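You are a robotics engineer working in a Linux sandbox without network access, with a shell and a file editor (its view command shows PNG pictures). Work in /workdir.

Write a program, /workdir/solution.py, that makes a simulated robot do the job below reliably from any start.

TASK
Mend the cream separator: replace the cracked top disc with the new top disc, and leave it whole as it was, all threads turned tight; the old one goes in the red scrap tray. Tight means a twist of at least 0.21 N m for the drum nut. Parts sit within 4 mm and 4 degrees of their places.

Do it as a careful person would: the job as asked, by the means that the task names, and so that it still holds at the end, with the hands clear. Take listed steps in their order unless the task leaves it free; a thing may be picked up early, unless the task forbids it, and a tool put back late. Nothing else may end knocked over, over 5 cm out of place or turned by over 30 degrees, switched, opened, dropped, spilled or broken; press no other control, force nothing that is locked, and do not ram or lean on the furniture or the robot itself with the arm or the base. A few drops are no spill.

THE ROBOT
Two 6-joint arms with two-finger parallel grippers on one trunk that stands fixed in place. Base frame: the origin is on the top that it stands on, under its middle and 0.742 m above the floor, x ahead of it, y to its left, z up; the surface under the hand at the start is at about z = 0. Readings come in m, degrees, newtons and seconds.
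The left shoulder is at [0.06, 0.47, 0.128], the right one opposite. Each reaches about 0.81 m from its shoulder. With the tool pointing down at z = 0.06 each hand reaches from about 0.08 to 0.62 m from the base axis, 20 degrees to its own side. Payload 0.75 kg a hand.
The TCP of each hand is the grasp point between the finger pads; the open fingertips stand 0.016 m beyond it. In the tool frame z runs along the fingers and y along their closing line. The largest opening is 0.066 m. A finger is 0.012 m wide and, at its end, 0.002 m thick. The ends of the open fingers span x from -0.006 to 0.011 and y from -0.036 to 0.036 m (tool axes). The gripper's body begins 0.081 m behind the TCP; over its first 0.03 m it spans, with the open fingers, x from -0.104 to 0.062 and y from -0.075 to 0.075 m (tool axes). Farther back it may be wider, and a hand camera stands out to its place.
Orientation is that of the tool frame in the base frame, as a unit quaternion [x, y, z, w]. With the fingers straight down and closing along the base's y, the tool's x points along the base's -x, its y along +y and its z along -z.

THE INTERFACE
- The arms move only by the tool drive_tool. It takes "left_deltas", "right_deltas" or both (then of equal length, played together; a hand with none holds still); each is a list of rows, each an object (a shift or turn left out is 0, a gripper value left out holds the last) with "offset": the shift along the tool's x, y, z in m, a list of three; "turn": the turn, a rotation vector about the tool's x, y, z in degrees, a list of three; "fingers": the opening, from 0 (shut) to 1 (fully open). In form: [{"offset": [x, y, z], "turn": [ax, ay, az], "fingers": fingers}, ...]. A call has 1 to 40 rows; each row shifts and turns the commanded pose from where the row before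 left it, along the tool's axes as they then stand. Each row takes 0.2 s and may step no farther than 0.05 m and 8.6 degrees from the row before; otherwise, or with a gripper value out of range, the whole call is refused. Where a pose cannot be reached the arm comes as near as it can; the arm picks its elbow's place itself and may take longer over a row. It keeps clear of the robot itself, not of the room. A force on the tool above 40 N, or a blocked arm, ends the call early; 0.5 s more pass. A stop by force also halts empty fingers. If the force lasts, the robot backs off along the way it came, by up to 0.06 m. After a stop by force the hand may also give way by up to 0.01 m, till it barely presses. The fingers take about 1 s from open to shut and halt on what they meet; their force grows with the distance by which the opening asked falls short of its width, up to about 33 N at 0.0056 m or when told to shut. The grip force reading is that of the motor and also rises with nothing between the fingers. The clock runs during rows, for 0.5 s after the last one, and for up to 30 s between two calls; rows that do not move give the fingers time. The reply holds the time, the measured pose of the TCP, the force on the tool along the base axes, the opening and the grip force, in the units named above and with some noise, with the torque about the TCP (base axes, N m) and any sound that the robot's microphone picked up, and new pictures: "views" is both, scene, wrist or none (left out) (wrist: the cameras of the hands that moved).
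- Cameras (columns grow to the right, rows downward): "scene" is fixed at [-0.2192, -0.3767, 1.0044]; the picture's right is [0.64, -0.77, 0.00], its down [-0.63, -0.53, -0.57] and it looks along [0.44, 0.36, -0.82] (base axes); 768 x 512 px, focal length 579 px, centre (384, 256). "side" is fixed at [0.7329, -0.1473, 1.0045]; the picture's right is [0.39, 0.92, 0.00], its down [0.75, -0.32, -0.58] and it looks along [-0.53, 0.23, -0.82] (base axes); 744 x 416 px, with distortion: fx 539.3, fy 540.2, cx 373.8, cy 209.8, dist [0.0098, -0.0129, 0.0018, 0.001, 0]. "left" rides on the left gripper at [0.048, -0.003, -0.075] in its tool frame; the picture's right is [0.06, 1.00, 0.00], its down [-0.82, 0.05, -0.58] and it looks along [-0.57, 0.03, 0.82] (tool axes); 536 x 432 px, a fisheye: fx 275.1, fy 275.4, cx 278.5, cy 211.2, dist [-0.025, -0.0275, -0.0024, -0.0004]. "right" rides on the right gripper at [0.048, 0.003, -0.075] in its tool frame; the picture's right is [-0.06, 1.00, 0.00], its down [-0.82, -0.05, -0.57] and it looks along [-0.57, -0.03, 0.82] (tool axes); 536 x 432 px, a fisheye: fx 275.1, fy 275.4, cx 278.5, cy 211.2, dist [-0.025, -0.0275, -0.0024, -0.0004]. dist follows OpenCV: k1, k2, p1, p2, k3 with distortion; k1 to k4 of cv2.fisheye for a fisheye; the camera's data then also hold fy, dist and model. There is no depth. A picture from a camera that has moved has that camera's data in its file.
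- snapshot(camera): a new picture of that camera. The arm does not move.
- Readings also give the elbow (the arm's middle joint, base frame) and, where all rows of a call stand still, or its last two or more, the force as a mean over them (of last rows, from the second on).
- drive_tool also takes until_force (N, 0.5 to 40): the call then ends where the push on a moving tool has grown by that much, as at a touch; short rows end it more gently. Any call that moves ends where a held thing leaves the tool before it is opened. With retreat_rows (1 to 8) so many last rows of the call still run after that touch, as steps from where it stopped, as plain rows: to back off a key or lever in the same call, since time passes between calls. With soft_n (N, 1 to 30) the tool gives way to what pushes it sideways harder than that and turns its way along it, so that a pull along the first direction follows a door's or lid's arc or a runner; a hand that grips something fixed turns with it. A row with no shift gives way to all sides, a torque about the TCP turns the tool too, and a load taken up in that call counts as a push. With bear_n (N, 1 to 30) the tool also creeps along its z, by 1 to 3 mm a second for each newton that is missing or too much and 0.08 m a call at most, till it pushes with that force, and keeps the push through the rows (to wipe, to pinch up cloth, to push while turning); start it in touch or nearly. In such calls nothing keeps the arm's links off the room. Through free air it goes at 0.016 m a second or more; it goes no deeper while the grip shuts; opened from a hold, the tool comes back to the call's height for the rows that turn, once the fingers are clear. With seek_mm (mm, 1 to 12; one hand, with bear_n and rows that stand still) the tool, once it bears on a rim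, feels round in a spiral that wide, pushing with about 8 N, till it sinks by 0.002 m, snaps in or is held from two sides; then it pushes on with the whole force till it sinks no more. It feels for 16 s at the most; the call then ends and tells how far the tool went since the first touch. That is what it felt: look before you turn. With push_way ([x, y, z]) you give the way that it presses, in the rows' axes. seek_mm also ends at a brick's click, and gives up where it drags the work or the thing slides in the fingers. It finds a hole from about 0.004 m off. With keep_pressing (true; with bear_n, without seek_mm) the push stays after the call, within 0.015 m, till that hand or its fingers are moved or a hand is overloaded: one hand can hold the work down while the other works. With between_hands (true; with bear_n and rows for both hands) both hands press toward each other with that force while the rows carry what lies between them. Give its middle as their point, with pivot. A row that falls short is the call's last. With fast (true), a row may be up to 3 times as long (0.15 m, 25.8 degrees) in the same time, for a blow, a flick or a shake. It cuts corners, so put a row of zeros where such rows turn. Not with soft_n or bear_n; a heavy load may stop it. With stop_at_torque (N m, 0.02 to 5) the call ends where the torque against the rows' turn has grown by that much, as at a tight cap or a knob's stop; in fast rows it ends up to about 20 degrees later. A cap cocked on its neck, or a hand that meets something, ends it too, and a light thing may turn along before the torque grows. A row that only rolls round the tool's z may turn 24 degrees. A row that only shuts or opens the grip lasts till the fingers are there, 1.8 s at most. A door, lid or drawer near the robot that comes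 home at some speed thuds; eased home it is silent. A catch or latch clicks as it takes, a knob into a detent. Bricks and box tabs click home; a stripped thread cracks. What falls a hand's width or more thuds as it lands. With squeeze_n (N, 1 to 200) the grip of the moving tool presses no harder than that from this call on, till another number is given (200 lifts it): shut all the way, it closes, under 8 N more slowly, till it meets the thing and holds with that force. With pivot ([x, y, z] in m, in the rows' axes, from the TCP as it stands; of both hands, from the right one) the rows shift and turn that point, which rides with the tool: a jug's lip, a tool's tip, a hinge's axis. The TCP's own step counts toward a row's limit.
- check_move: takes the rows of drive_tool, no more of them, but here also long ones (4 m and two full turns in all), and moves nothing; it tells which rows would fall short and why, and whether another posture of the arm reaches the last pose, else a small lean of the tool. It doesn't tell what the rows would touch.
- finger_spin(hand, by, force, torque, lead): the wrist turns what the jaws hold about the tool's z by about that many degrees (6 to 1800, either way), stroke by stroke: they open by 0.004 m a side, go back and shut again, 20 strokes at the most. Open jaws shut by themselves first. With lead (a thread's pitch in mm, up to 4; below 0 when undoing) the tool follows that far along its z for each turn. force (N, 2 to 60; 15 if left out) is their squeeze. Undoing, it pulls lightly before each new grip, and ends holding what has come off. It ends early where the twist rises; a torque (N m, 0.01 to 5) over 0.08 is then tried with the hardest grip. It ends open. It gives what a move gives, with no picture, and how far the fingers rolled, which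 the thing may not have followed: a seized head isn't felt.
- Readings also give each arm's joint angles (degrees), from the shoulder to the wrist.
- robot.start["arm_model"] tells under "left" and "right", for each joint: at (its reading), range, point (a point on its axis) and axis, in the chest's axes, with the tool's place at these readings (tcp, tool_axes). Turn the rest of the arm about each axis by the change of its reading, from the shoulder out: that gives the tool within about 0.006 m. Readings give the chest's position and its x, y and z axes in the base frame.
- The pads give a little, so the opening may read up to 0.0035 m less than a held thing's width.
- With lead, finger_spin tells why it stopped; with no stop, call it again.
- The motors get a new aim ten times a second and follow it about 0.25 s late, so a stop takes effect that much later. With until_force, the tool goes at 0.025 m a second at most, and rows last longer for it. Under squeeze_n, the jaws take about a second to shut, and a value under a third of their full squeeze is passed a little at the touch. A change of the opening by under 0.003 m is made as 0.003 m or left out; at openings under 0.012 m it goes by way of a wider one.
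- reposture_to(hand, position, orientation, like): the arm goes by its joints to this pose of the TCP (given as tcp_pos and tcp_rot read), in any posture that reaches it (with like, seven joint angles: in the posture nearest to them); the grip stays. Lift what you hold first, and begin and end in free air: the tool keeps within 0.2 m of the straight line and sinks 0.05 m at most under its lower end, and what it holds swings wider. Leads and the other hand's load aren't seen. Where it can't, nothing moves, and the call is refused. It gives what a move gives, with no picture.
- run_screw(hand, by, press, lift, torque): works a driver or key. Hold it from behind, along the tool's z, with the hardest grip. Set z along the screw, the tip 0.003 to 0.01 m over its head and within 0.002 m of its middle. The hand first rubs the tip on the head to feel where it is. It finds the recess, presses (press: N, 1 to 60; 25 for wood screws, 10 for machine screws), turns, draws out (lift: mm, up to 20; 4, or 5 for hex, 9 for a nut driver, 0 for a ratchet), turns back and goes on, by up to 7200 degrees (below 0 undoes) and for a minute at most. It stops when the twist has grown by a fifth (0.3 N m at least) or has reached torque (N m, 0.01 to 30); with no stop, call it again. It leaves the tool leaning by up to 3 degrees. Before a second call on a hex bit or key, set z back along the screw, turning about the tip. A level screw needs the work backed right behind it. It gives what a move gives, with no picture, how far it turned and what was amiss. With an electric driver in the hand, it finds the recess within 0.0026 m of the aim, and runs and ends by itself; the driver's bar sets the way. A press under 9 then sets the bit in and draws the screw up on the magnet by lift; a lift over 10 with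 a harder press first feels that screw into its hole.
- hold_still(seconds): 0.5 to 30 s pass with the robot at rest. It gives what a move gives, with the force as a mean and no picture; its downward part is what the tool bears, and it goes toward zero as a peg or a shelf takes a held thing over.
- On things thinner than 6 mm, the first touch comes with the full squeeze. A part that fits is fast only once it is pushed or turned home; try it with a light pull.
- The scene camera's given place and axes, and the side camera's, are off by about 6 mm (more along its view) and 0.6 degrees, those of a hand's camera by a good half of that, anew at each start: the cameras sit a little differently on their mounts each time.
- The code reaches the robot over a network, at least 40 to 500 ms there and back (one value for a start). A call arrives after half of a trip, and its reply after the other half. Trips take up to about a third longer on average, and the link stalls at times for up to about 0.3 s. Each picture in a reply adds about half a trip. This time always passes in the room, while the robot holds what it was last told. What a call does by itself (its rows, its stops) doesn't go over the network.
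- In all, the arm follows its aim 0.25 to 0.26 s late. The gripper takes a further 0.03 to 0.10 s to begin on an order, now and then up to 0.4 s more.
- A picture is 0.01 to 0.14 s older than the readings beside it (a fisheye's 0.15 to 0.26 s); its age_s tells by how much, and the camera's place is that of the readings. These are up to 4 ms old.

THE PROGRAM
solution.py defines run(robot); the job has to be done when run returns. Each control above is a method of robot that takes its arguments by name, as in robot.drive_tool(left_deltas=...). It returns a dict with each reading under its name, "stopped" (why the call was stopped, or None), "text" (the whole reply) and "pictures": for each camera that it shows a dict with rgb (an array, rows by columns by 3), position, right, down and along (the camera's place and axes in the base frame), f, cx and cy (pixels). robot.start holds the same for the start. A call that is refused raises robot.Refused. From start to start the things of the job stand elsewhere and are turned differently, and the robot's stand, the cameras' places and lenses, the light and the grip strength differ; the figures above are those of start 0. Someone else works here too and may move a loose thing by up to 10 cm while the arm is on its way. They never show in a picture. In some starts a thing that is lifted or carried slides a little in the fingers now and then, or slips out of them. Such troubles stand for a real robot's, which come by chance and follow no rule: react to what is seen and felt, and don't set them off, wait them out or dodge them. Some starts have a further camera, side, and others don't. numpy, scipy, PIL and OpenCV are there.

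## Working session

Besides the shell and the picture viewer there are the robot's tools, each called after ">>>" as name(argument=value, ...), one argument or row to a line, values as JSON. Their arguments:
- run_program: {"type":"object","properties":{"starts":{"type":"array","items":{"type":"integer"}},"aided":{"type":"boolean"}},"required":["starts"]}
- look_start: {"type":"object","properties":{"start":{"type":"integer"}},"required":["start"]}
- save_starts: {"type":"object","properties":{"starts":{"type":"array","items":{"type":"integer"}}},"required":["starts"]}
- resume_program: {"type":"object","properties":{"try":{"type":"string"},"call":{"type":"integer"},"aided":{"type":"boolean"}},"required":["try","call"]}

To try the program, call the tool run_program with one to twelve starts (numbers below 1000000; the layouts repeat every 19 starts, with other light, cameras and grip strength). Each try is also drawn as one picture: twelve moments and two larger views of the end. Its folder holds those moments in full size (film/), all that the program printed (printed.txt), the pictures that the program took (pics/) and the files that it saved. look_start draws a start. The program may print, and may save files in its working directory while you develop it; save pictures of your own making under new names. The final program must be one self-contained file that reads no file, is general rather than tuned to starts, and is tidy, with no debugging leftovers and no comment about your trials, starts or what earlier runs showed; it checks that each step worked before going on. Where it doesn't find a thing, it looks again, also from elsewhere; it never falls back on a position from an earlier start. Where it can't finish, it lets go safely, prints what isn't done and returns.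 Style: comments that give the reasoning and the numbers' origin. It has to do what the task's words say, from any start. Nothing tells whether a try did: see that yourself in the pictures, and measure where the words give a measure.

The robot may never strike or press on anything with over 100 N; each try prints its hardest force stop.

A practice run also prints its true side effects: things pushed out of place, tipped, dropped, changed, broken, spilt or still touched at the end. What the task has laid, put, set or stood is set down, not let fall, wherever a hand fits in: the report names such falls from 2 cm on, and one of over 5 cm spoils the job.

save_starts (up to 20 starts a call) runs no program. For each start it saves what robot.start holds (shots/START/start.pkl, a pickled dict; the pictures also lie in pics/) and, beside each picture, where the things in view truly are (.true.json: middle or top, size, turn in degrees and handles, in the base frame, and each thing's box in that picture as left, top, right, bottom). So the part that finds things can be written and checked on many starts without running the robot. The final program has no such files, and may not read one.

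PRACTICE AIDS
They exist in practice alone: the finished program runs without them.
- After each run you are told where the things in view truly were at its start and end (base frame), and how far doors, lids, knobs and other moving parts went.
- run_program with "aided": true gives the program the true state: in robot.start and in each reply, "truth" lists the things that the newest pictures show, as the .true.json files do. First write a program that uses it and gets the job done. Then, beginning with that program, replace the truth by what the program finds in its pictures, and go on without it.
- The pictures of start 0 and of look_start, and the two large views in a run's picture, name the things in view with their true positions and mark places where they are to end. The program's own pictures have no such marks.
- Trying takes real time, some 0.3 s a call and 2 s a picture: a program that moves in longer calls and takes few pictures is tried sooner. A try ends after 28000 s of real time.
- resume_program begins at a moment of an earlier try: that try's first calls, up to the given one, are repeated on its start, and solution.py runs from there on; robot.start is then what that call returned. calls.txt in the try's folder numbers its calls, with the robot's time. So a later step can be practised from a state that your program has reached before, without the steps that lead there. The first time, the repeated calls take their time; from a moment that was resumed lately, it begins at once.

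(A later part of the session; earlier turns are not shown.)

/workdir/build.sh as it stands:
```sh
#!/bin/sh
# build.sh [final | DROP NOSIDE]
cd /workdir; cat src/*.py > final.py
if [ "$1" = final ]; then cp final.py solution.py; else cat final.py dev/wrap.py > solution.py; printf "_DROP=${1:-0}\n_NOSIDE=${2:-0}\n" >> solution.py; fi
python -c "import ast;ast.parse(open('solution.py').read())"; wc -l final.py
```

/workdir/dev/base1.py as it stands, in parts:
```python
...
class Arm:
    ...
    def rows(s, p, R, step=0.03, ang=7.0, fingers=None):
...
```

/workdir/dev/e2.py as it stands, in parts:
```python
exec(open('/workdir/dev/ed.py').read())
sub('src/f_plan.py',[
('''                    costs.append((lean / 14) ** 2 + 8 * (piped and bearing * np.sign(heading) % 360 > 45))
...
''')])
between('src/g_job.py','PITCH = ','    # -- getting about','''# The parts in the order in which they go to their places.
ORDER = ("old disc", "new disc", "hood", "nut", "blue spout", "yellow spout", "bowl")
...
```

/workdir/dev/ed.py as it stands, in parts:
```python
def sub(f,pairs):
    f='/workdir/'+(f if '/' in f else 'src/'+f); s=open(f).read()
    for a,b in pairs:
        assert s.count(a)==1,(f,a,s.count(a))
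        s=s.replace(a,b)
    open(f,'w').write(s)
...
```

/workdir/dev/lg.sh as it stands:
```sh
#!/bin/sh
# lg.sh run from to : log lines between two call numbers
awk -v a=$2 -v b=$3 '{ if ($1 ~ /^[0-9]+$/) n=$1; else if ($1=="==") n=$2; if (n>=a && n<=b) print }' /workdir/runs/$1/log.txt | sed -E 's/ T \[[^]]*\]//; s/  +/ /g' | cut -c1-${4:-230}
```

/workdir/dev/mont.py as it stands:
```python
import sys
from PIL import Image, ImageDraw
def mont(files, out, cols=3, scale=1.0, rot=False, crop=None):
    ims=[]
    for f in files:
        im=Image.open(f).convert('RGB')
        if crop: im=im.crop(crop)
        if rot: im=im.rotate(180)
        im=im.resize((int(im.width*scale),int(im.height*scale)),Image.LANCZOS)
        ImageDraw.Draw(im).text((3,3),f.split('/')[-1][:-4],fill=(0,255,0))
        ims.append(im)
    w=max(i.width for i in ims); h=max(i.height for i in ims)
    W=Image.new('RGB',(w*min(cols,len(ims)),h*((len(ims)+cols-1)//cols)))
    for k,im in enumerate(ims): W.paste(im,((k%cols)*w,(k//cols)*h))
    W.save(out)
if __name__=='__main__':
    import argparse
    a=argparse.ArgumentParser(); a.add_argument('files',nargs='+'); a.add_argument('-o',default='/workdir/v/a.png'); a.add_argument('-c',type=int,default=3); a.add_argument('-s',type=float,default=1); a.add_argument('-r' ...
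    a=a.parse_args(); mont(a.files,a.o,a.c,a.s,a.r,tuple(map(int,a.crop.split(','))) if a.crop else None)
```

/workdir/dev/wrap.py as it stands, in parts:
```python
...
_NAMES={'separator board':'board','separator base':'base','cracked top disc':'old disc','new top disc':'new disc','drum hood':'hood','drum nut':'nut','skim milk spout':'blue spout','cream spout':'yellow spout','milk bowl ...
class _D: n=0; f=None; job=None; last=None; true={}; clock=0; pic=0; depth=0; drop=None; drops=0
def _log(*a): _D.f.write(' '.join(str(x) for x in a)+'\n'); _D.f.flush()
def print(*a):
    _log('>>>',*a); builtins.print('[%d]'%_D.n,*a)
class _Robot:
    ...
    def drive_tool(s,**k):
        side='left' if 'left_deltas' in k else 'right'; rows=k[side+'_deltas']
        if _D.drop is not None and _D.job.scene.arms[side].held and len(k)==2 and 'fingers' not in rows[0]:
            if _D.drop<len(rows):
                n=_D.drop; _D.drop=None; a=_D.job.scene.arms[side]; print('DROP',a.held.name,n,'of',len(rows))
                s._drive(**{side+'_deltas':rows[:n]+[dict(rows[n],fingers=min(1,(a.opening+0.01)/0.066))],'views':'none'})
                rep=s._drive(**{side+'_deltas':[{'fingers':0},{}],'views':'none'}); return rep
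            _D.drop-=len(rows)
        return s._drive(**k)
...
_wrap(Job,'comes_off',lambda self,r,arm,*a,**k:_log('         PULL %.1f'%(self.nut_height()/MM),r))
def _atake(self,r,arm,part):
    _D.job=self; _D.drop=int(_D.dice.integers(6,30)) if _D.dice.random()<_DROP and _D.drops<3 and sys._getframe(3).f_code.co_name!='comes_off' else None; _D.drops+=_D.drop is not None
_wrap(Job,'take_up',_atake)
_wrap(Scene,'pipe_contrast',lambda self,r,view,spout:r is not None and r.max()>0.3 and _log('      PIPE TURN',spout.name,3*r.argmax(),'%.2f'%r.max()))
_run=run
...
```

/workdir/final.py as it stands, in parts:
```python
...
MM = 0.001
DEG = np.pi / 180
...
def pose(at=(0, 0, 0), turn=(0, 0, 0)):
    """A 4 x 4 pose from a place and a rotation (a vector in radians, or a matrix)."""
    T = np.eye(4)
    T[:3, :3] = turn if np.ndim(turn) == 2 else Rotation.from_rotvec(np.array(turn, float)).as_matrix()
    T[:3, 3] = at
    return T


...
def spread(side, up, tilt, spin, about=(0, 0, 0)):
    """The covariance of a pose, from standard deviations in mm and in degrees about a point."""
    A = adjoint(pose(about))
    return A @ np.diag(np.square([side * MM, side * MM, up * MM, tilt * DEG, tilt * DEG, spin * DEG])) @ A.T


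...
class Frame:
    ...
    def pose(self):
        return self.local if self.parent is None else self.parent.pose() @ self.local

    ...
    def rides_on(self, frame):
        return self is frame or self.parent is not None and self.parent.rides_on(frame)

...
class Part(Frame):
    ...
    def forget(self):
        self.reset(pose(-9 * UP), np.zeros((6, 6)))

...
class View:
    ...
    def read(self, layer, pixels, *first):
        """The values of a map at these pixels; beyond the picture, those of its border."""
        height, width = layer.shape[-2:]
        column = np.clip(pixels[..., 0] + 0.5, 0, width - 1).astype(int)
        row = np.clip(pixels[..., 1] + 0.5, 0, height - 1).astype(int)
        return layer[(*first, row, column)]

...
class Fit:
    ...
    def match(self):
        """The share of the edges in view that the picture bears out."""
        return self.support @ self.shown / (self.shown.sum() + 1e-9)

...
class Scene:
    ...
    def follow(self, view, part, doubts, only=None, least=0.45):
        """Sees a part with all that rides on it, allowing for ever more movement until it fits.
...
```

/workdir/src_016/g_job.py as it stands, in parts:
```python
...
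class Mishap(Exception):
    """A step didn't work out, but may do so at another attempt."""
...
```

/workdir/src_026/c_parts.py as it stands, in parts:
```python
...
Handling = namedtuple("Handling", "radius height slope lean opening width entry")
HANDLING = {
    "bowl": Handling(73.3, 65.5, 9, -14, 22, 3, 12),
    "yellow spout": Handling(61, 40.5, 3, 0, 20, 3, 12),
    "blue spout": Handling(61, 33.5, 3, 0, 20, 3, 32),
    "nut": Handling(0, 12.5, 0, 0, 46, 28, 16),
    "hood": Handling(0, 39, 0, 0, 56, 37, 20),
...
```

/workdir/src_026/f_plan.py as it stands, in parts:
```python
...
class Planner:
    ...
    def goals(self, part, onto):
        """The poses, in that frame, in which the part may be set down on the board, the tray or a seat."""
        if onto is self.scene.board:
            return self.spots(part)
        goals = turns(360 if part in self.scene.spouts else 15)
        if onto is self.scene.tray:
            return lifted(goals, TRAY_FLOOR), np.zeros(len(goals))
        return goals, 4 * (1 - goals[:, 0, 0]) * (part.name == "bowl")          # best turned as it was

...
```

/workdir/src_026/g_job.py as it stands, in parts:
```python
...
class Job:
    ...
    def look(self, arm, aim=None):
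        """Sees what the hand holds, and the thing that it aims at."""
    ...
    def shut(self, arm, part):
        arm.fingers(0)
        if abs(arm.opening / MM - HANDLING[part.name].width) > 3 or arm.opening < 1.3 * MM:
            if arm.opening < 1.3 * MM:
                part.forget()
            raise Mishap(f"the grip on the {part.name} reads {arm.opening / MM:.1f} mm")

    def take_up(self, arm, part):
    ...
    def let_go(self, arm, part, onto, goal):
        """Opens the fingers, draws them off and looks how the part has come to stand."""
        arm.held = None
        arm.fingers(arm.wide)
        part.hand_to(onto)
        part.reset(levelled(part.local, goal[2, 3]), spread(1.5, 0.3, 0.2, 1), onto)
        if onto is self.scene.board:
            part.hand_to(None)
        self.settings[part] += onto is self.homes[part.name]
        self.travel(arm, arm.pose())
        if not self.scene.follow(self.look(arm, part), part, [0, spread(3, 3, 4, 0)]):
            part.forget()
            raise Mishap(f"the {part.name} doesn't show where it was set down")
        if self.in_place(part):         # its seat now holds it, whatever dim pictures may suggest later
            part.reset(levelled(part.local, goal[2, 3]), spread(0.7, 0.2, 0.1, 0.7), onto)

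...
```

```bash
cd /workdir; python - <<'E'
exec(open('/workdir/dev/ed.py').read())
sub('c_parts.py',[('Handling(73.3, 65.5, 9, -14, 22, 3, 12)','Handling(73.3, 65.5, 9, -14, 22, 1.6, 12)'),('Handling(61, 40.5, 3, 0, 20, 3, 12)','Handling(61, 40.5, 3, 0, 20, 2.4, 12)'),('Handling(61, 33.5, 3, 0, 20, 3, 32)','Handling(61, 33.5, 3, 0, 20, 2.4, 32)'),('Handling(0, 12.5, 0, 0, 46, 28, 16)','Handling(0, 12.5, 0, 0, 46, 27.5, 16)')])
sub('g_job.py',[("""        if abs(arm.opening / MM - HANDLING[part.name].width) > 3 or arm.opening < 1.3 * MM:
            if arm.opening < 1.3 * MM:
                part.forget()
            raise Mishap(f"the grip on the {part.name} reads {arm.opening / MM:.1f} mm")
""","""        if arm.opening < 0.7 * MM:              # half of what the thinnest wall reads
            part.forget()
            raise Mishap(f"the fingers have missed the {part.name}")
        if abs(arm.opening / MM - HANDLING[part.name].width) > 3:
            raise Mishap(f"the grip on the {part.name} reads {arm.opening / MM:.1f} mm")
"""),
("""        if not self.scene.follow(self.look(arm, part), part, [0, spread(3, 3, 4, 0)]):
            part.forget()
""","""        # What has gone down round the spindle can't be elsewhere, even if, white on bright steel, it hardly shows.
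        captive = onto.rides_on(self.base) and not HANDLING[part.name].radius
        if not (self.scene.follow(self.look(arm, part), part, [0, spread(3, 3, 4, 0)]) or captive):
            part.forget()
""")])
sub('f_plan.py',[("""        return goals, 4 * (1 - goals[:, 0, 0]) * (part.name == "bowl")          # best turned as it was""",
"""        return goals, 2.5 * (goals[:, 0, 0] < 0.99) * (part.name in ("bowl", "hood"))         # best turned as it was""")])
E
cat > dev/audit.py <<'E'
import glob,re,collections,numpy as np,sys
np.set_printoptions(linewidth=220,precision=2,suppress=True)
S=collections.defaultdict(list)
for f in sorted(sum([glob.glob('runs/%s_*/log.txt'%r) for r in sys.argv[1:]],[])):
    run=f.split('/')[1].replace('_start','/'); ctx=''; n=0; op=''; part=''
    L=open(f).read().split('\n')
    for i,l in enumerate(L):
        m=re.match(r'\s*== (\d+) (\w+) ?(.*)',l)
        if m:
            n=int(m.group(1)); ctx=m.group(2)
            if ctx in('reach','put','set_on_thread','bring'): op=ctx; part=m.group(3).strip().replace('left ','').replace('right ','')
            continue
        m=re.match(r'\s+(\d+) \d+s',l)
        if m: n=int(m.group(1))
        m=re.match(r'\s+see hand (\w+) ((?:\S+/\S+/n\d+/z\S+ )+) ?(PIPE)? ?([a-z ]+) \[',l)
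        if m and not m.group(3) and m.group(1)!='None':
            best=max(float(x.split('/')[1]) for x in m.group(2).split())
            S['see '+m.group(4)+(' aim' if 'sight' in L[i-1] else '')].append((best,run,n))
        m=re.match(r'\s+missing (\w+) ((?:\S+/\S+/n\d+/z\S+ )+)([a-z ]+) \[',l)
        if m:
            v=[float(x.split('/')[1]) for x in m.group(2).split() if int(x.split('/')[2][1:])>15]
            if v: S['missing '+m.group(3)].append((max(v),run,n))
        m=re.match(r'\s+lower left (\S+)',l)
        if m:
            nxt=L[i+1]
            if 'let_go' in nxt or 'held up' in nxt or op=='reach': S['-lower '+('reach' if op=='reach' else part)].append((-float(m.group(1)),run,n))
        m=re.match(r'\s+PULL (\S+) (\w+)',l)
        if m: S[('' if m.group(2)=='True' else '-')+'pull '+m.group(2)].append((float(m.group(1))*(1 if m.group(2)=='True' else -1),run,n))
for k in sorted(S):
    v=sorted(S[k]); s=-1 if k[0]=='-' else 1
    print(k,len(v),'med %.2f'%(s*np.median([x[0] for x in v])),' '.join('%.2f(%s:%d)'%(s*a,b,c) for a,b,c in v[:6]))
E
python dev/audit.py 026
```

```text
-lower blue spout 12 med 0.05 0.90(026/200002:581) 0.80(026/300008:525) 0.40(026/300002:570) 0.20(026/200001:575) 0.20(026/200008:534) 0.20(026/300007:508)
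-lower blue spout board 13 med 0.20 6.80(026/300006:121) 3.20(026/200002:114) 1.40(026/300005:106) 1.00(026/200008:113) 0.80(026/300009:113) 0.70(026/300001:105)
-lower bowl 12 med 0.40 1.10(026/300006:594) 1.00(026/200008:608) 0.90(026/300003:602) 0.80(026/300002:636) 0.70(026/300004:621) 0.40(026/300001:576)
-lower bowl board 12 med 0.65 2.00(026/200001:49) 1.70(026/300002:43) 1.40(026/300004:42) 1.20(026/300009:41) 0.70(026/300001:41) 0.70(026/300003:41)
-lower hood 12 med 0.05 1.50(026/200002:386) 1.50(026/300004:353) 1.40(026/300001:338) 0.90(026/200008:361) 0.60(026/300005:343) 0.10(026/300007:356)
-lower hood board 12 med 0.20 1.40(026/200001:252) 1.10(026/300003:240) 0.90(026/300007:232) 0.70(026/300001:225) 0.60(026/300002:234) 0.20(026/300004:231)
-lower new disc 17 med 0.90 32.90(026/200002:313) 19.80(026/200002:337) 18.70(026/300007:305) 18.50(026/300002:308) 16.40(026/300006:332) 1.50(026/200002:354)
-lower nut board 11 med -0.20 1.20(026/300003:208) 0.90(026/300004:198) 0.80(026/200008:209) 0.50(026/300002:192) -0.10(026/300001:192) -0.20(026/300007:193)
-lower old disc tray 12 med 1.50 2.70(026/200008:280) 1.70(026/300004:269) 1.70(026/300005:272) 1.70(026/300006:300) 1.50(026/200002:270) 1.50(026/300002:272)
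-lower reach 144 med -0.40 1.30(026/300006:242) 1.20(026/300005:539) 1.20(026/300008:94) 1.20(026/300009:290) 1.10(026/200008:261) 1.10(026/300003:26)
-lower yellow spout 12 med 0.50 1.20(026/300002:602) 1.00(026/300008:562) 0.70(026/200008:570) 0.60(026/200002:618) 0.50(026/300005:556) 0.50(026/300006:559)
-lower yellow spout board 12 med 0.80 1.20(026/300005:74) 1.10(026/300007:75) 1.00(026/200001:84) 1.00(026/200008:79) 0.90(026/300004:74) 0.90(026/300006:82)
-pull False 12 med 9.50 10.60(026/200001:196) 10.10(026/200002:183) 10.00(026/300007:172) 9.90(026/300008:198) 9.80(026/300004:176) 9.60(026/300003:186)
missing base 233 med 0.81 0.69(026/300006:253) 0.70(026/300007:325) 0.72(026/200002:69) 0.72(026/300002:66) 0.72(026/300002:98) 0.73(026/300009:198)
missing blue spout 119 med 0.82 0.77(026/300001:275) 0.78(026/200001:122) 0.78(026/200001:213) 0.78(026/200001:225) 0.78(026/200001:258) 0.78(026/200001:280)
missing bowl 197 med 0.81 0.74(026/200001:244) 0.74(026/200008:105) 0.74(026/300008:244) 0.75(026/300005:47) 0.75(026/300005:80) 0.75(026/300005:98)
missing hood 49 med 0.83 0.79(026/300002:240) 0.80(026/300002:260) 0.80(026/300002:278) 0.80(026/300002:323) 0.81(026/200002:263) 0.81(026/200002:276)
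missing new disc 147 med 0.81 0.72(026/200001:55) 0.72(026/200001:76) 0.73(026/200001:36) 0.73(026/200001:90) 0.74(026/200001:122) 0.74(026/200001:225)
missing nut 79 med 0.88 0.74(026/300002:278) 0.75(026/300002:226) 0.75(026/300002:260) 0.76(026/300001:217) 0.76(026/300001:230) 0.76(026/300001:250)
missing tray 221 med 0.79 0.66(026/300004:524) 0.67(026/300004:587) 0.68(026/300004:627) 0.69(026/300004:275) 0.69(026/300004:320) 0.69(026/300004:359)
missing yellow spout 160 med 0.84 0.75(026/300006:217) 0.77(026/300005:194) 0.77(026/300005:262) 0.78(026/200008:105) 0.78(026/200008:247) 0.78(026/300002:226)
pull True 12 med 22.30 20.30(026/200002:195) 20.80(026/200001:210) 20.90(026/300003:197) 21.20(026/200008:198) 21.90(026/300009:195) 22.10(026/300002:181)
see base 64 med 0.80 0.55(026/300003:237) 0.58(026/300007:229) 0.63(026/300003:200) 0.63(026/300004:190) 0.64(026/200001:213) 0.64(026/200001:249)
see base aim 1145 med 0.78 0.39(026/200001:33) 0.55(026/300007:324) 0.57(026/200002:88) 0.59(026/200001:240) 0.59(026/200008:228) 0.60(026/200001:338)
see blue spout 171 med 0.85 0.68(026/200001:213) 0.71(026/200002:107) 0.72(026/200008:233) 0.72(026/300005:194) 0.74(026/200001:574) 0.74(026/300005:233)
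see blue spout aim 61 med 0.88 0.76(026/200001:121) 0.77(026/200001:535) 0.77(026/200008:118) 0.78(026/200001:537) 0.79(026/200008:508) 0.81(026/200008:512)
see bowl 181 med 0.82 0.55(026/200001:213) 0.56(026/200001:109) 0.61(026/300003:205) 0.62(026/200001:114) 0.67(026/200001:244) 0.67(026/300008:217)
see bowl aim 60 med 0.83 0.64(026/200001:629) 0.68(026/200001:633) 0.69(026/200001:631) 0.72(026/200001:54) 0.72(026/200001:637) 0.75(026/300004:601)
see hood 126 med 0.82 0.57(026/300005:242) 0.68(026/200001:257) 0.70(026/200001:353) 0.70(026/300006:266) 0.73(026/200001:357) 0.73(026/200001:380)
see hood aim 60 med 0.78 0.57(026/300005:242) 0.65(026/200001:344) 0.68(026/200001:257) 0.68(026/300005:317) 0.69(026/200001:351) 0.70(026/300006:266)
see new disc 103 med 0.75 0.42(026/300007:324) 0.61(026/300007:306) 0.63(026/200001:318) 0.63(026/300007:309) 0.64(026/200001:338) 0.64(026/300005:311)
see new disc aim 53 med 0.78 0.19(026/300001:272) 0.63(026/200001:304) 0.64(026/200001:307) 0.67(026/200001:302) 0.67(026/300007:291) 0.68(026/200001:300)
see nut 132 med 0.83 0.69(026/200001:413) 0.70(026/300004:195) 0.71(026/200001:410) 0.71(026/300003:382) 0.72(026/200001:213) 0.73(026/300003:380)
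see nut aim 60 med 0.84 0.74(026/200008:378) 0.75(026/200001:400) 0.75(026/300004:371) 0.75(026/300008:378) 0.76(026/200001:403) 0.77(026/300003:375)
see old disc 62 med 0.84 0.61(026/300007:261) 0.70(026/300007:266) 0.71(026/200001:279) 0.71(026/200002:267) 0.71(026/300007:258) 0.72(026/200001:284)
see tray 19 med 0.63 0.40(026/200008:206) 0.47(026/300002:189) 0.52(026/300001:189) 0.59(026/300007:99) 0.60(026/300001:217) 0.61(026/300002:184)
see tray aim 38 med 0.72 0.61(026/300004:274) 0.62(026/300007:269) 0.64(026/300007:267) 0.66(026/200008:276) 0.66(026/300003:274) 0.67(026/200001:285)
see yellow spout 172 med 0.85 0.57(026/300005:228) 0.61(026/300009:105) 0.69(026/300003:102) 0.69(026/300008:244) 0.73(026/300001:222) 0.73(026/300003:232)
see yellow spout aim 65 med 0.84 0.33(026/300004:533) 0.76(026/300007:518) 0.77(026/300005:79) 0.77(026/300009:525) 0.78(026/300005:533) 0.78(026/300007:520)
```

```bash
cd /workdir; python - <<'E'
s=open('dev/wrap.py').read()
s=s.replace("""        if _D.drop is not None and _D.job""","""        if _DROP<0 and _D.job and _D.drops<2 and len(k)==2 and len(rows)>5 and _D.near and _D.job.scene.arms[side].held:
            a=_D.job.scene.arms[side]; T=a.pose(); b=_D.job.base.pose()[:2,3]; d0=np.linalg.norm(a.held.pose()[:2,3]-b)
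            for i,r in enumerate(rows[:-1]):
                T=T@pose(r.get('offset',(0,0,0)),np.array(r.get('turn',(0,0,0)))*DEG)
                if (np.linalg.norm((T@a.held.local)[:2,3]-b)-_D.near)*(d0-_D.near)<0:
                    _D.near=None; _D.drop=i; _D.drops+=1; break
        if _D.drop is not None and _D.job""")
s=s.replace("drop=None; drops=0","drop=None; drops=0; near=None")
s=s.replace("""def _atake(self,r,arm,part):
""","""def _atake(self,r,arm,part):
    if _DROP<0:
        _D.job=self; _D.near=_D.dice.uniform(0.02,0.12)*(1 if HANDLING[part.name].radius else 0.7) if _D.dice.random()<-_DROP*(1 if HANDLING[part.name].radius else 0.4) and sys._getframe(3).f_code.co_name!='comes_off' else None; return
""")
open('dev/wrap.py','w').write(s)
E
./build.sh -0.4 0.3
```

```text
1677 final.py
```

>>> run_program(
  starts=[400001,400002,400003,400004,400005,400006,400007,400008,400009,400010,400011,400012],
  aided=true,
)

```text
start 400001: the program ran to its end; ended at 1321 s after 695 calls; force stops 0; side effects: none; picture: runs/027_start400001/film.png
truly, at the start (base frame, m): new top disc middle [0.25, -0.122, 0.029], turned 87.0 degrees; skim milk spout middle [0.346, 0.069, 0.102], turned 110.0 degrees; cream spout middle [0.346, 0.021, 0.139], turned -110.0 degrees; milk bowl middle [0.355, 0.045, 0.193], turned -90.0 degrees; scrap top [0.27, -0.25, 0.016], turned -90.0 degrees; red scrap tray middle [0.27, -0.25, 0.026], turned -90.0 degrees; separator leaflet middle [0.634, 0.274, 0.133], turned -90.0 degrees
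truly, at the end (base frame, m): skim milk spout middle [0.345, 0.07, 0.102], turned 110.0 degrees; cream spout middle [0.346, 0.021, 0.139], turned -109.0 degrees; milk bowl middle [0.354, 0.045, 0.193], turned -93.0 degrees; cracked top disc middle [0.269, -0.25, 0.033], turned -91.0 degrees; scrap top [0.27, -0.25, 0.016], turned -90.0 degrees; red scrap tray middle [0.27, -0.25, 0.026], turned -90.0 degrees; separator leaflet middle [0.634, 0.274, 0.133], turned -90.0 degrees
[32] DROP bowl 3 of 11
[34] Looking again, since the bowl has slipped out of the fingers.
[128] DROP yellow spout 4 of 12
[130] Looking again, since the yellow spout has slipped out of the fingers.
[695] The separator is mended.
calls 695 clock 1320.8 real 2246 cpu 263

start 400002: the program ran to its end; ended at 1076 s after 688 calls; force stops 0; side effects: none; picture: runs/027_start400002/film.png
truly, at the start (base frame, m): new top disc middle [0.206, -0.109, 0.029], turned 54.0 degrees; skim milk spout middle [0.346, -0.03, 0.102], turned 110.0 degrees; cream spout middle [0.346, -0.079, 0.139], turned -110.0 degrees; milk bowl middle [0.355, -0.055, 0.193], turned -90.0 degrees; scrap top [0.27, -0.35, 0.016], turned -90.0 degrees; separator base middle [0.355, -0.055, 0.084], turned -90.0 degrees; red scrap tray middle [0.27, -0.35, 0.026], turned -90.0 degrees; separator board middle [0.355, -0.055, 0.006], turned -90.0 degrees
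truly, at the end (base frame, m): skim milk spout middle [0.347, -0.032, 0.102], turned 111.0 degrees; cream spout middle [0.347, -0.082, 0.139], turned -110.0 degrees; milk bowl middle [0.355, -0.057, 0.193], turned -92.0 degrees; cracked top disc middle [0.271, -0.349, 0.033], turned -126.0 degrees; scrap top [0.27, -0.35, 0.016], turned -90.0 degrees; red scrap tray middle [0.27, -0.35, 0.026], turned -90.0 degrees
[33] DROP bowl 2 of 12
[35] Looking again, since the bowl has slipped out of the fingers.
[263] DROP nut 3 of 10
[265] Looking again, since the nut has slipped out of the fingers.
[449] Looking again, since the nut has slipped out of the fingers.
[688] The separator is mended.
calls 688 clock 1076.3 real 1871 cpu 183

start 400003: the program ran to its end; ended at 1253 s after 778 calls; force stops 0; side effects: none; picture: runs/027_start400003/film.png
truly, at the start (base frame, m): new top disc middle [0.232, -0.192, 0.029], turned -169.0 degrees; skim milk spout middle [0.346, -0.03, 0.102], turned 110.0 degrees; cream spout middle [0.346, -0.079, 0.139], turned -110.0 degrees; milk bowl middle [0.355, -0.055, 0.193], turned -90.0 degrees; scrap top [0.27, -0.35, 0.016], turned -90.0 degrees; separator base middle [0.355, -0.055, 0.084], turned -90.0 degrees; red scrap tray middle [0.27, -0.35, 0.026], turned -90.0 degrees; separator board middle [0.355, -0.055, 0.006], turned -90.0 degrees
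truly, at the end (base frame, m): drum hood middle [0.355, -0.055, 0.123], turned -90.0 degrees; skim milk spout middle [0.345, -0.031, 0.102], turned 110.0 degrees; cream spout middle [0.392, -0.199, 0.063], turned -154.0 degrees; milk bowl middle [0.434, -0.358, 0.05], turned -150.0 degrees; drum nut middle [0.355, -0.056, 0.15], turned -97.0 degrees; cracked top disc middle [0.273, -0.352, 0.033], turned -126.0 degrees; scrap top [0.27, -0.35, 0.016], turned -90.0 degrees; red scrap tray middle [0.27, -0.35, 0.026], turned -90.0 degrees
[497] Looking again, since the blue spout has slipped out of the fingers.
[520] Looking again, since the blue spout has slipped out of the fingers.
[589] DROP yellow spout 2 of 7
[591] Looking again, since the yellow spout has slipped out of the fingers.
[617] Looking again, since the fingers have missed the yellow spout.
[638] Looking again, since the fingers have missed the yellow spout.
[684] Looking again, since the fingers have missed the yellow spout.
[728] Looking again, since the fingers have missed the yellow spout.
[773] Looking again, since the right hand doesn't get to its place.
[778] Not done, as these aren't in place: yellow spout, bowl.
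calls 778 clock 1253.2 real 2013 cpu 250

start 400004: the program ran to its end; ended at 1408 s after 702 calls; force stops 0; side effects: none; picture: runs/027_start400004/film.png
truly, at the start (base frame, m): new top disc middle [0.204, -0.11, 0.029], turned 123.0 degrees; skim milk spout middle [0.346, 0.069, 0.102], turned 110.0 degrees; cream spout middle [0.346, 0.021, 0.139], turned -110.0 degrees; milk bowl middle [0.355, 0.045, 0.193], turned -90.0 degrees; scrap top [0.27, -0.25, 0.016], turned -90.0 degrees; red scrap tray middle [0.27, -0.25, 0.026], turned -90.0 degrees; separator leaflet middle [0.625, 0.265, 0.133], turned -90.0 degrees
truly, at the end (base frame, m): new top disc middle [0.355, 0.046, 0.119], turned 97.0 degrees; skim milk spout middle [0.345, 0.069, 0.102], turned 110.0 degrees; cream spout middle [0.345, 0.021, 0.139], turned -110.0 degrees; milk bowl middle [0.354, 0.045, 0.193], turned -90.0 degrees; cracked top disc middle [0.271, -0.248, 0.033], turned -122.0 degrees; scrap top [0.27, -0.249, 0.016], turned -90.0 degrees; red scrap tray middle [0.27, -0.249, 0.026], turned -90.0 degrees; separator leaflet middle [0.625, 0.265, 0.133], turned -90.0 degrees
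NO SIDE
[331] The hood is held up 15 mm above its place.
[489] DROP blue spout 6 of 9
[491] Looking again, since the blue spout has slipped out of the fingers.
[556] Looking again, since the blue spout points another way.
[572] DROP blue spout 4 of 9
[574] Looking again, since the blue spout has slipped out of the fingers.
[581] Looking again, since the blue spout points another way.
[702] The separator is mended.
calls 702 clock 1407.9 real 2174 cpu 147

start 400005: the program ran to its end; ended at 1774 s after 1054 calls; force stops 0; side effects: none; picture: runs/027_start400005/film.png
truly, at the start (base frame, m): new top disc middle [0.253, -0.141, 0.029], turned 93.0 degrees; skim milk spout middle [0.346, 0.069, 0.102], turned 110.0 degrees; cream spout middle [0.346, 0.021, 0.139], turned -110.0 degrees; milk bowl middle [0.355, 0.045, 0.193], turned -90.0 degrees; scrap top [0.27, -0.25, 0.016], turned -90.0 degrees; red scrap tray middle [0.27, -0.25, 0.026], turned -90.0 degrees
truly, at the end (base frame, m): new top disc middle [0.356, 0.046, 0.119], turned 65.0 degrees; skim milk spout middle [0.346, 0.069, 0.102], turned 109.0 degrees; cream spout middle [0.346, 0.021, 0.139], turned -110.0 degrees; milk bowl middle [0.356, 0.046, 0.193], turned -87.0 degrees; cracked top disc middle [0.272, -0.251, 0.033], turned -126.0 degrees; scrap top [0.27, -0.25, 0.016], turned -90.0 degrees; red scrap tray middle [0.27, -0.25, 0.026], turned -90.0 degrees; separator leaflet middle [0.627, 0.26, 0.133], turned -90.0 degrees
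NO SIDE
[97] DROP blue spout 2 of 9
[99] Looking again, since the blue spout has slipped out of the fingers.
[106] Looking again, since the blue spout points another way.
[298] The new disc is held up 21 mm above its place.
[304] The new disc is held up 20 mm above its place.
[316] The new disc is held up 20 mm above its place.
[321] The new disc is held up 21 mm above its place.
[326] The new disc is held up 33 mm above its place.
[331] The new disc is held up 20 mm above its place.
[345] The new disc is held up 22 mm above its place.
[642] DROP bowl 7 of 13
[644] Looking again, since the bowl has slipped out of the fingers.
[715] The blue spout is held up 3 mm above its place.
[1005] Looking again, since the bowl has slipped out of the fingers.
[1054] The separator is mended.
calls 1054 clock 1773.6 real 2772 cpu 162

start 400006: the program ran to its end; ended at 370 s after 222 calls; force stops 0; side effects: cs cream on the floor; picture: runs/027_start400006/film.png
truly, at the start (base frame, m): new top disc middle [0.329, -0.228, 0.029], turned -87.0 degrees; skim milk spout middle [0.346, -0.03, 0.102], turned 110.0 degrees; cream spout middle [0.346, -0.079, 0.139], turned -110.0 degrees; milk bowl middle [0.355, -0.055, 0.193], turned -90.0 degrees; scrap top [0.27, -0.35, 0.016], turned -90.0 degrees; red scrap tray middle [0.27, -0.35, 0.026], turned -90.0 degrees; separator base middle [0.355, -0.055, 0.084], turned -90.0 degrees
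truly, at the end (base frame, m): new top disc middle [0.329, -0.228, 0.029], turned -87.0 degrees; drum hood middle [0.355, -0.055, 0.123], turned -90.0 degrees; skim milk spout middle [0.346, -0.03, 0.102], turned 108.0 degrees; cream spout middle [1.076, -0.563, -0.718], turned -172.0 degrees; milk bowl middle [0.333, 0.244, 0.05], turned -90.0 degrees; drum nut middle [0.355, -0.055, 0.15], turned -90.0 degrees; scrap top [0.27, -0.35, 0.016], turned -90.0 degrees; red scrap tray middle [0.27, -0.35, 0.026], turned -90.0 degrees
NO SIDE
[65] DROP yellow spout 2 of 12
[67] Looking again, since the yellow spout has slipped out of the fingers.
[104] DROP yellow spout 0 of 11
[106] Looking again, since the yellow spout has slipped out of the fingers.
[139] Looking again, since the fingers have missed the yellow spout.
[162] Looking again, since the fingers have missed the yellow spout.
[189] Looking again, since the fingers have missed the yellow spout.
[217] Looking again, since the fingers have missed the yellow spout.
[222] Not done, as these aren't in place: old disc, new disc, nut, yellow spout, bowl.
calls 222 clock 370.0 real 615 cpu 118

start 400007: the program ran to its end; ended at 1092 s after 694 calls; force stops 0; side effects: none; picture: runs/027_start400007/film.png
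truly, at the start (base frame, m): new top disc middle [0.127, -0.125, 0.024], turned 156.0 degrees; skim milk spout middle [0.296, 0.02, 0.102], turned 110.0 degrees; cream spout middle [0.296, -0.029, 0.139], turned -110.0 degrees; milk bowl middle [0.305, -0.005, 0.193], turned -90.0 degrees; scrap top [0.22, -0.3, 0.016], turned -90.0 degrees; red scrap tray middle [0.22, -0.3, 0.026], turned -90.0 degrees; separator base middle [0.305, -0.005, 0.084], turned -90.0 degrees; separator board middle [0.305, -0.005, 0.006], turned -90.0 degrees; separator leaflet middle [0.575, 0.215, 0.133], turned -90.0 degrees
truly, at the end (base frame, m): skim milk spout middle [0.296, 0.018, 0.102], turned 110.0 degrees; cream spout middle [0.297, -0.03, 0.139], turned -110.0 degrees; milk bowl middle [0.306, -0.006, 0.193], turned -95.0 degrees; cracked top disc middle [0.22, -0.298, 0.033], turned -105.0 degrees; scrap top [0.22, -0.3, 0.016], turned -90.0 degrees; red scrap tray middle [0.22, -0.3, 0.026], turned -90.0 degrees; separator leaflet middle [0.575, 0.215, 0.133], turned -90.0 degrees
[35] DROP bowl 0 of 13
[37] Looking again, since the bowl has slipped out of the fingers.
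[98] DROP yellow spout 0 of 12
[100] Looking again, since the yellow spout has slipped out of the fingers.
[418] Looking again, since the nut has slipped out of the fingers.
[694] The separator is mended.
calls 694 clock 1091.8 real 1854 cpu 133

start 400008: the program ran to its end; ended at 464 s after 227 calls; force stops 0; side effects: none; picture: runs/027_start400008/film.png
truly, at the start (base frame, m): new top disc middle [0.236, -0.162, 0.029], turned 148.0 degrees; skim milk spout middle [0.296, 0.02, 0.102], turned 110.0 degrees; cream spout middle [0.296, -0.029, 0.139], turned -110.0 degrees; milk bowl middle [0.305, -0.005, 0.193], turned -90.0 degrees; scrap top [0.22, -0.3, 0.016], turned -90.0 degrees; separator base middle [0.305, -0.005, 0.084], turned -90.0 degrees; red scrap tray middle [0.22, -0.3, 0.026], turned -90.0 degrees; separator board middle [0.305, -0.005, 0.006], turned -90.0 degrees
truly, at the end (base frame, m): 
[64] DROP yellow spout 1 of 11
[66] Looking again, since the yellow spout has slipped out of the fingers.
[90] DROP yellow spout 3 of 11
[92] Looking again, since the yellow spout has slipped out of the fingers.
[163] Looking again, since the yellow spout points another way.
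[195] Looking again, since no hand could get at the yellow spout.
[212] Looking again, since the bowl has slipped out of the fingers.
[224] Looking again, since the yellow spout doesn't show where it was.
[227] Not done, as these aren't in place: old disc, new disc, nut, yellow spout, bowl.
calls 227 clock 463.4 real 776 cpu 160

start 400009: the program ran to its end; ended at 1721 s after 817 calls; force stops 0; side effects: none; picture: runs/027_start400009/film.png
truly, at the start (base frame, m): new top disc middle [0.176, -0.202, 0.024], turned -79.0 degrees; skim milk spout middle [0.346, -0.031, 0.102], turned 110.0 degrees; cream spout middle [0.346, -0.079, 0.139], turned -110.0 degrees; milk bowl middle [0.355, -0.055, 0.193], turned -90.0 degrees; scrap top [0.27, -0.35, 0.016], turned -90.0 degrees; red scrap tray middle [0.27, -0.35, 0.026], turned -90.0 degrees; separator base middle [0.355, -0.055, 0.084], turned -90.0 degrees; separator board middle [0.355, -0.055, 0.006], turned -90.0 degrees
truly, at the end (base frame, m): new top disc middle [0.354, -0.054, 0.119], turned -104.0 degrees; drum hood middle [0.354, -0.055, 0.123], turned -100.0 degrees; skim milk spout middle [0.25, -0.181, 0.032], turned -150.0 degrees; cream spout middle [0.431, -0.223, 0.036], turned -166.0 degrees; milk bowl middle [0.438, -0.361, 0.05], turned -151.0 degrees; drum nut middle [0.355, -0.055, 0.15], turned -96.0 degrees; cracked top disc middle [0.271, -0.35, 0.033], turned -125.0 degrees; scrap top [0.27, -0.35, 0.016], turned -90.0 degrees; red scrap tray middle [0.27, -0.35, 0.026], turned -90.0 degrees
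NO SIDE
[516] Looking again, since the blue spout has slipped out of the fingers.
[528] Looking again, since the blue spout doesn't show where it was.
[536] Looking again, since the blue spout points another way.
[605] DROP yellow spout 4 of 7
[607] Looking again, since the yellow spout has slipped out of the fingers.
[650] DROP yellow spout 13 of 40
[652] Looking again, since the yellow spout has slipped out of the fingers.
[734] Looking again, since the base doesn't show where it was.
[736] Looking again, since the yellow spout points another way.
[750] Looking again, since the yellow spout needs another grip.
[774] Looking again, since the base doesn't show where it was.
[789] Looking again, since the yellow spout needs another grip.
[807] Looking again, since the base doesn't show where it was.
[817] Not done, as these aren't in place: blue spout, yellow spout, bowl.
calls 817 clock 1720.8 real 2524 cpu 216

start 400010: the program ran to its end; ended at 1113 s after 708 calls; force stops 0; side effects: none; picture: runs/027_start400010/film.png
truly, at the start (base frame, m): new top disc middle [0.216, -0.004, 0.029], turned 62.0 degrees; skim milk spout middle [0.346, 0.069, 0.102], turned 110.0 degrees; cream spout middle [0.346, 0.021, 0.139], turned -110.0 degrees; milk bowl middle [0.355, 0.045, 0.193], turned -90.0 degrees; scrap top [0.3, -0.183, 0.016], turned -107.0 degrees; red scrap tray middle [0.3, -0.183, 0.026], turned -107.0 degrees; separator leaflet middle [0.625, 0.265, 0.133], turned -90.0 degrees
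truly, at the end (base frame, m): skim milk spout middle [0.347, 0.069, 0.102], turned 110.0 degrees; cream spout middle [0.347, 0.02, 0.139], turned -110.0 degrees; milk bowl middle [0.355, 0.045, 0.193], turned 33.0 degrees; cracked top disc middle [0.299, -0.182, 0.033], turned -124.0 degrees; scrap top [0.3, -0.183, 0.016], turned -107.0 degrees; red scrap tray middle [0.3, -0.183, 0.026], turned -107.0 degrees; separator leaflet middle [0.625, 0.265, 0.133], turned -90.0 degrees
[32] DROP bowl 1 of 12
[38] Looking again, since the bowl has slipped out of the fingers.
[507] DROP blue spout 10 of 12
[509] Looking again, since the blue spout has slipped out of the fingers.
[555] Looking again, since the blue spout points another way.
[708] The separator is mended.
calls 708 clock 1112.6 real 1891 cpu 195

start 400011: the program ran to its end; ended at 1214 s after 687 calls; force stops 0; side effects: none; picture: runs/027_start400011/film.png
truly, at the start (base frame, m): new top disc middle [0.19, -0.142, 0.029], turned 28.0 degrees; skim milk spout middle [0.296, 0.02, 0.102], turned 110.0 degrees; cream spout middle [0.296, -0.029, 0.139], turned -110.0 degrees; milk bowl middle [0.305, -0.005, 0.193], turned -90.0 degrees; scrap top [0.22, -0.3, 0.016], turned -90.0 degrees; red scrap tray middle [0.22, -0.3, 0.026], turned -90.0 degrees; separator base middle [0.305, -0.005, 0.084], turned -90.0 degrees; separator board middle [0.305, -0.005, 0.006], turned -90.0 degrees; separator leaflet middle [0.585, 0.237, 0.133], turned -91.0 degrees
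truly, at the end (base frame, m): drum hood middle [0.305, -0.004, 0.123], turned -91.0 degrees; skim milk spout middle [0.225, 0.135, 0.032], turned 98.0 degrees; cream spout middle [0.338, -0.118, 0.063], turned -137.0 degrees; milk bowl middle [0.277, 0.293, 0.05], turned -152.0 degrees; drum nut middle [0.305, -0.005, 0.15], turned -132.0 degrees; cracked top disc middle [0.22, -0.299, 0.033], turned -86.0 degrees; scrap top [0.22, -0.3, 0.016], turned -90.0 degrees; red scrap tray middle [0.22, -0.3, 0.026], turned -90.0 degrees; separator leaflet middle [0.585, 0.237, 0.133], turned -91.0 degrees
[43] DROP bowl 2 of 12
[45] Looking again, since the bowl has slipped out of the fingers.
[135] DROP yellow spout 2 of 12
[137] Looking again, since the yellow spout has slipped out of the fingers.
[165] Looking again, since the fingers have missed the yellow spout.
[309] Looking again, since the yellow spout points another way.
[603] Looking again, since the yellow spout doesn't show where it was.
[639] Looking again, since the base doesn't show where it was.
[644] Looking again, since the base doesn't show where it was.
[649] Looking again, since the blue spout points another way.
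[676] Looking again, since the yellow spout doesn't show where it was.
[684] Looking again, since the blue spout points another way.
[687] Not done, as these aren't in place: blue spout, yellow spout, bowl.
calls 687 clock 1213.8 real 2231 cpu 314

start 400012: the program ran to its end; ended at 1312 s after 733 calls; force stops 0; side effects: none; picture: runs/027_start400012/film.png
truly, at the start (base frame, m): new top disc middle [0.202, -0.218, 0.029], turned -153.0 degrees; skim milk spout middle [0.346, -0.03, 0.102], turned 110.0 degrees; cream spout middle [0.346, -0.079, 0.139], turned -110.0 degrees; milk bowl middle [0.355, -0.055, 0.193], turned -90.0 degrees; scrap top [0.27, -0.35, 0.016], turned -90.0 degrees; red scrap tray middle [0.27, -0.35, 0.026], turned -90.0 degrees; separator base middle [0.355, -0.055, 0.084], turned -90.0 degrees
truly, at the end (base frame, m): drum hood middle [0.355, -0.056, 0.123], turned -89.0 degrees; skim milk spout middle [0.346, -0.03, 0.102], turned 110.0 degrees; cream spout middle [0.442, -0.222, 0.036], turned -180.0 degrees; milk bowl middle [0.438, -0.357, 0.05], turned -150.0 degrees; drum nut middle [0.355, -0.055, 0.15], turned 154.0 degrees; cracked top disc middle [0.272, -0.35, 0.033], turned -126.0 degrees; scrap top [0.271, -0.35, 0.016], turned -90.0 degrees; red scrap tray middle [0.271, -0.35, 0.026], turned -90.0 degrees; separator base middle [0.355, -0.055, 0.084], turned -90.0 degrees
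[70] DROP yellow spout 2 of 7
[72] Looking again, since the yellow spout has slipped out of the fingers.
[196] Looking again, since the yellow spout points another way.
[344] Looking again, since the hood has slipped out of the fingers.
[534] DROP blue spout 7 of 12
[536] Looking again, since the blue spout has slipped out of the fingers.
[545] Looking again, since the blue spout points another way.
[596] Looking again, since the yellow spout doesn't show where it was.
[638] Looking again, since the yellow spout points another way.
[644] Looking again, since the yellow spout doesn't show where it was.
[684] Looking again, since the yellow spout points another way.
[690] Looking again, since the yellow spout doesn't show where it was.
[730] Looking again, since the yellow spout points another way.
[733] Not done, as these aren't in place: yellow spout, bowl.
calls 733 clock 1311.9 real 2302 cpu 426
```

```bash
cd /workdir; for s in 400003 400006 400008 400009 400011 400012; do echo $s $(ls runs/027_start$s/ov | tail -14 | tr '\n' ' '); done; sh dev/lg.sh 027_start400003 589 640 230 | grep -v "missing False\|PIPE\|^ [0-9]* [0-9]*s\|== .*\(travel\|go_home\|sight\|fetch\|transfer\|pick\|align\)"
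```

```text
400003 0711_right.jpg 0716_right.jpg 0723_right.jpg 0727_right.jpg 0733_scene.jpg 0733_side.jpg 0743_right.jpg 0745_right.jpg 0750_right.jpg 0753_right.jpg 0759_right.jpg 0763_right.jpg 0767_right.jpg 0773_right.jpg
400006 0161_right.jpg 0167_scene.jpg 0175_right.jpg 0177_right.jpg 0179_right.jpg 0181_right.jpg 0184_right.jpg 0188_right.jpg 0194_scene.jpg 0202_right.jpg 0206_right.jpg 0208_right.jpg 0214_right.jpg 0216_right.jpg
400008 0185_scene.jpg 0185_side.jpg 0188_left.jpg 0195_left.jpg 0198_scene.jpg 0198_side.jpg 0201_left.jpg 0203_left.jpg 0205_left.jpg 0208_left.jpg 0211_left.jpg 0221_scene.jpg 0221_side.jpg 0224_left.jpg
400009 0768_right.jpg 0774_right.jpg 0776_scene.jpg 0778_right.jpg 0779_scene.jpg 0782_right.jpg 0789_right.jpg 0791_scene.jpg 0794_right.jpg 0796_right.jpg 0798_right.jpg 0801_right.jpg 0804_right.jpg 0807_right.jpg
400011 0649_left.jpg 0653_scene.jpg 0653_side.jpg 0655_left.jpg 0657_scene.jpg 0657_side.jpg 0660_left.jpg 0662_left.jpg 0666_left.jpg 0668_left.jpg 0676_left.jpg 0679_scene.jpg 0679_side.jpg 0684_right.jpg
400012 0601_side.jpg 0638_right.jpg 0641_scene.jpg 0641_side.jpg 0644_right.jpg 0647_scene.jpg 0647_side.jpg 0684_right.jpg 0687_scene.jpg 0687_side.jpg 0690_right.jpg 0693_scene.jpg 0693_side.jpg 0730_right.jpg
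>>> DROP yellow spout 2 of 7
>>> Looking again, since the yellow spout has slipped out of the fingers.
 == 591 take_stock
 == 591 retrieve right
 FIND False 10/0.47/n112/z1.0 10/0.47/n112/z1.0 2/0.29/n136/z0.6 1/0.28/n82/z0.9 -7/0.20/n210/z2.9 10/0.42/n255/z1.0 9/0.42/n290/z1.9 13/0.52/n123/z0.3 11/0.45/n176/z0.6 9/0.43/n137/z0.4 10/0.43/n191/z0.7 3/0.30/n177/z0.1 9/0.43/n
 == 600 search yellow spout
 FIND False 15/0.55/n133/z0.2 10/0.44/n175/z0.8 8/0.41/n134/z0.5 0/0.28/n172/z1.8 -2/0.23/n159/z0.8 8/0.42/n129/z0.9 9/0.45/n143/z1.7 6/0.37/n144/z1.1 2/0.42/n132/z3.7 3/0.36/n137/z2.2 yellow spout [ 0. 0. -9000.] tilt 0.0 yaw 0.0
 FIND True -3/0.20/n280/z0.3 -5/0.17/n217/z0.9 -6/0.16/n220/z0.1 -6/0.15/n186/z0.3 -3/0.20/n242/z0.4 7/0.76/n18/z0.8 12/0.49/n213/z2.0 2/0.30/n188/z1.0 7/0.72/n20/z0.8 13/0.48/n220/z0.9 -9/0.57/n176/z7.3 15/0.55/n125/z0.4 11/0.46/
 STOCK ['yellow spout'] new disc [-0.6 0.1 -0.1] [ 0.1 0. -15.1] | hood [-0. 0.7 -0.2] [-0.1 0. 0. ] | nut [ 0.1 -0. -0.2] [ 0.2 -0.2 -0. ] | blue spout [ 0.3 0.7 -0. ] [ 0. 0. -0.5] | yellow spout [0.3 0. 0.3] [ 0.1 0.1 109.3]
 == 607 advance yellow spout bowl
 == 607 reach right yellow spout 
 see hand True 95/0.56/n825/z2.7 96/0.56/n825/z1.8 97/0.56/n828/z1.8 base [358.7 -52.9 12.2] tilt 0.2 yaw 0.7 [err [3. 3. 0.] tilt 0 yaw -90.0] 
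 yellow spout [357.9 -52.7 114.9] tilt 0.5 yaw 0.2 [err [-58. 135. 75.] tilt 90 yaw -154.0]
 see hand True 99/0.56/n858/z1.9 99/0.57/n854/z2.0 97/0.56/n848/z2.0 base [359.7 -53.5 12.2] tilt 0.2 yaw 0.7 [err [4. 3. 0.] tilt 0 yaw -90.0] 
 yellow spout [358.9 -53.3 113.5] tilt 0.7 yaw 0.3 [err [-57. 135. 74.] tilt 90 yaw -154.0]
 miss [ 0.6 1.3 -3.9] 0.3 deg True
 lower left -1.1
 see hand True 92/0.54/n806/z1.9 89/0.53/n781/z2.0 89/0.53/n776/z1.9 base [359.4 -53.5 12.2] tilt 0.2 yaw 0.7 [err [4. 3. 0.] tilt 0 yaw -90.0] 
 yellow spout [358. -53.3 112.3] tilt 1.0 yaw 0.3 [err [-58. 135. 73.] tilt 90 yaw -154.0]
 miss [ 0.4 -0.8 -0.6] 0.6 deg True
 == 616 shut right yellow spout
>>> Looking again, since the fingers have missed the yellow spout.
 == 617 take_stock
 == 622 search yellow spout
 FIND False 15/0.55/n133/z0.5 11/0.44/n177/z0.5 8/0.41/n131/z0.5 0/0.29/n153/z1.8 -1/0.29/n155/z2.6 8/0.43/n126/z0.9 9/0.45/n142/z1.6 7/0.39/n142/z1.3 6/0.37/n175/z0.5 3/0.35/n137/z2.3 yellow spout [ 0. 0. -9000.] tilt 0.0 yaw 0.0
 FIND True -6/0.16/n220/z0.9 -5/0.17/n284/z0.6 -4/0.18/n193/z0.7 -4/0.18/n278/z0.4 -8/0.39/n120/z5.4 7/0.75/n16/z0.6 11/0.49/n212/z2.6 2/0.29/n188/z0.8 7/0.78/n17/z1.1 10/0.45/n222/z1.9 -8/0.56/n176/z7.0 15/0.55/n133/z0.4 12/0.47/
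 STOCK ['yellow spout'] new disc [-0.6 0.1 -0.1] [ 0.1 0. -15.1] | hood [-0. 0.7 -0.2] [-0.1 0. 0. ] | nut [ 0.1 -0. -0.2] [ 0.2 -0.2 -0. ] | blue spout [ 0.2 0.6 -0.2] [ 0.1 -0. -0.5] | yellow spout [-0.2 -0.4 -0.1] [ 0.1 -0. 109
 == 629 advance yellow spout bowl
 == 629 reach right yellow spout 
 see hand True 98/0.57/n848/z3.0 99/0.57/n846/z2.6 98/0.57/n846/z2.5 base [359.1 -54.7 12.2] tilt 0.3 yaw 0.7 [err [4. 1. 0.] tilt 0 yaw -90.0] 
 yellow spout [358.1 -54.3 113.8] tilt 0.9 yaw 0.1 [err [-57. 134. 74.] tilt 90 yaw -154.0]
 see hand True 103/0.57/n867/z1.1 103/0.57/n868/z0.9 104/0.57/n869/z1.0 base [359. -55. 12.2] tilt 0.2 yaw 0.7 [err [4. 1. 0.] tilt 0 yaw -90.0] 
 yellow spout [357.8 -54.5 113.5] tilt 0.9 yaw 0.1 [err [-58. 133. 74.] tilt 90 yaw -154.0]
 miss [-1.2 0.3 -2.9] 0.2 deg True
 lower left -2.2
 see hand True 99/0.57/n826/z2.2 97/0.55/n801/z1.0 97/0.55/n811/z1.6 base [359.1 -55. 12.2] tilt 0.3 yaw 0.7 [err [4. 1. 0.] tilt 0 yaw -90.0] 
 yellow spout [358. -54.5 112.1] tilt 1.5 yaw 0.1 [err [-58. 134. 73.] tilt 90 yaw -154.0]
 miss [-0.4 0.4 0.6] 0.5 deg True
 == 637 shut right yellow spout
>>> Looking again, since the fingers have missed the yellow spout.
 == 638 take_stock
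```

```bash
cd /workdir; python dev/mont.py runs/027_start400003/ov/0733_scene.jpg runs/027_start400006/ov/0167_scene.jpg runs/027_start400008/ov/0198_scene.jpg runs/027_start400009/ov/0776_scene.jpg runs/027_start400011/ov/0653_scene.jpg runs/027_start400012/ov/0647_scene.jpg -c 2 -s 0.8
```

```text
(no output)
```

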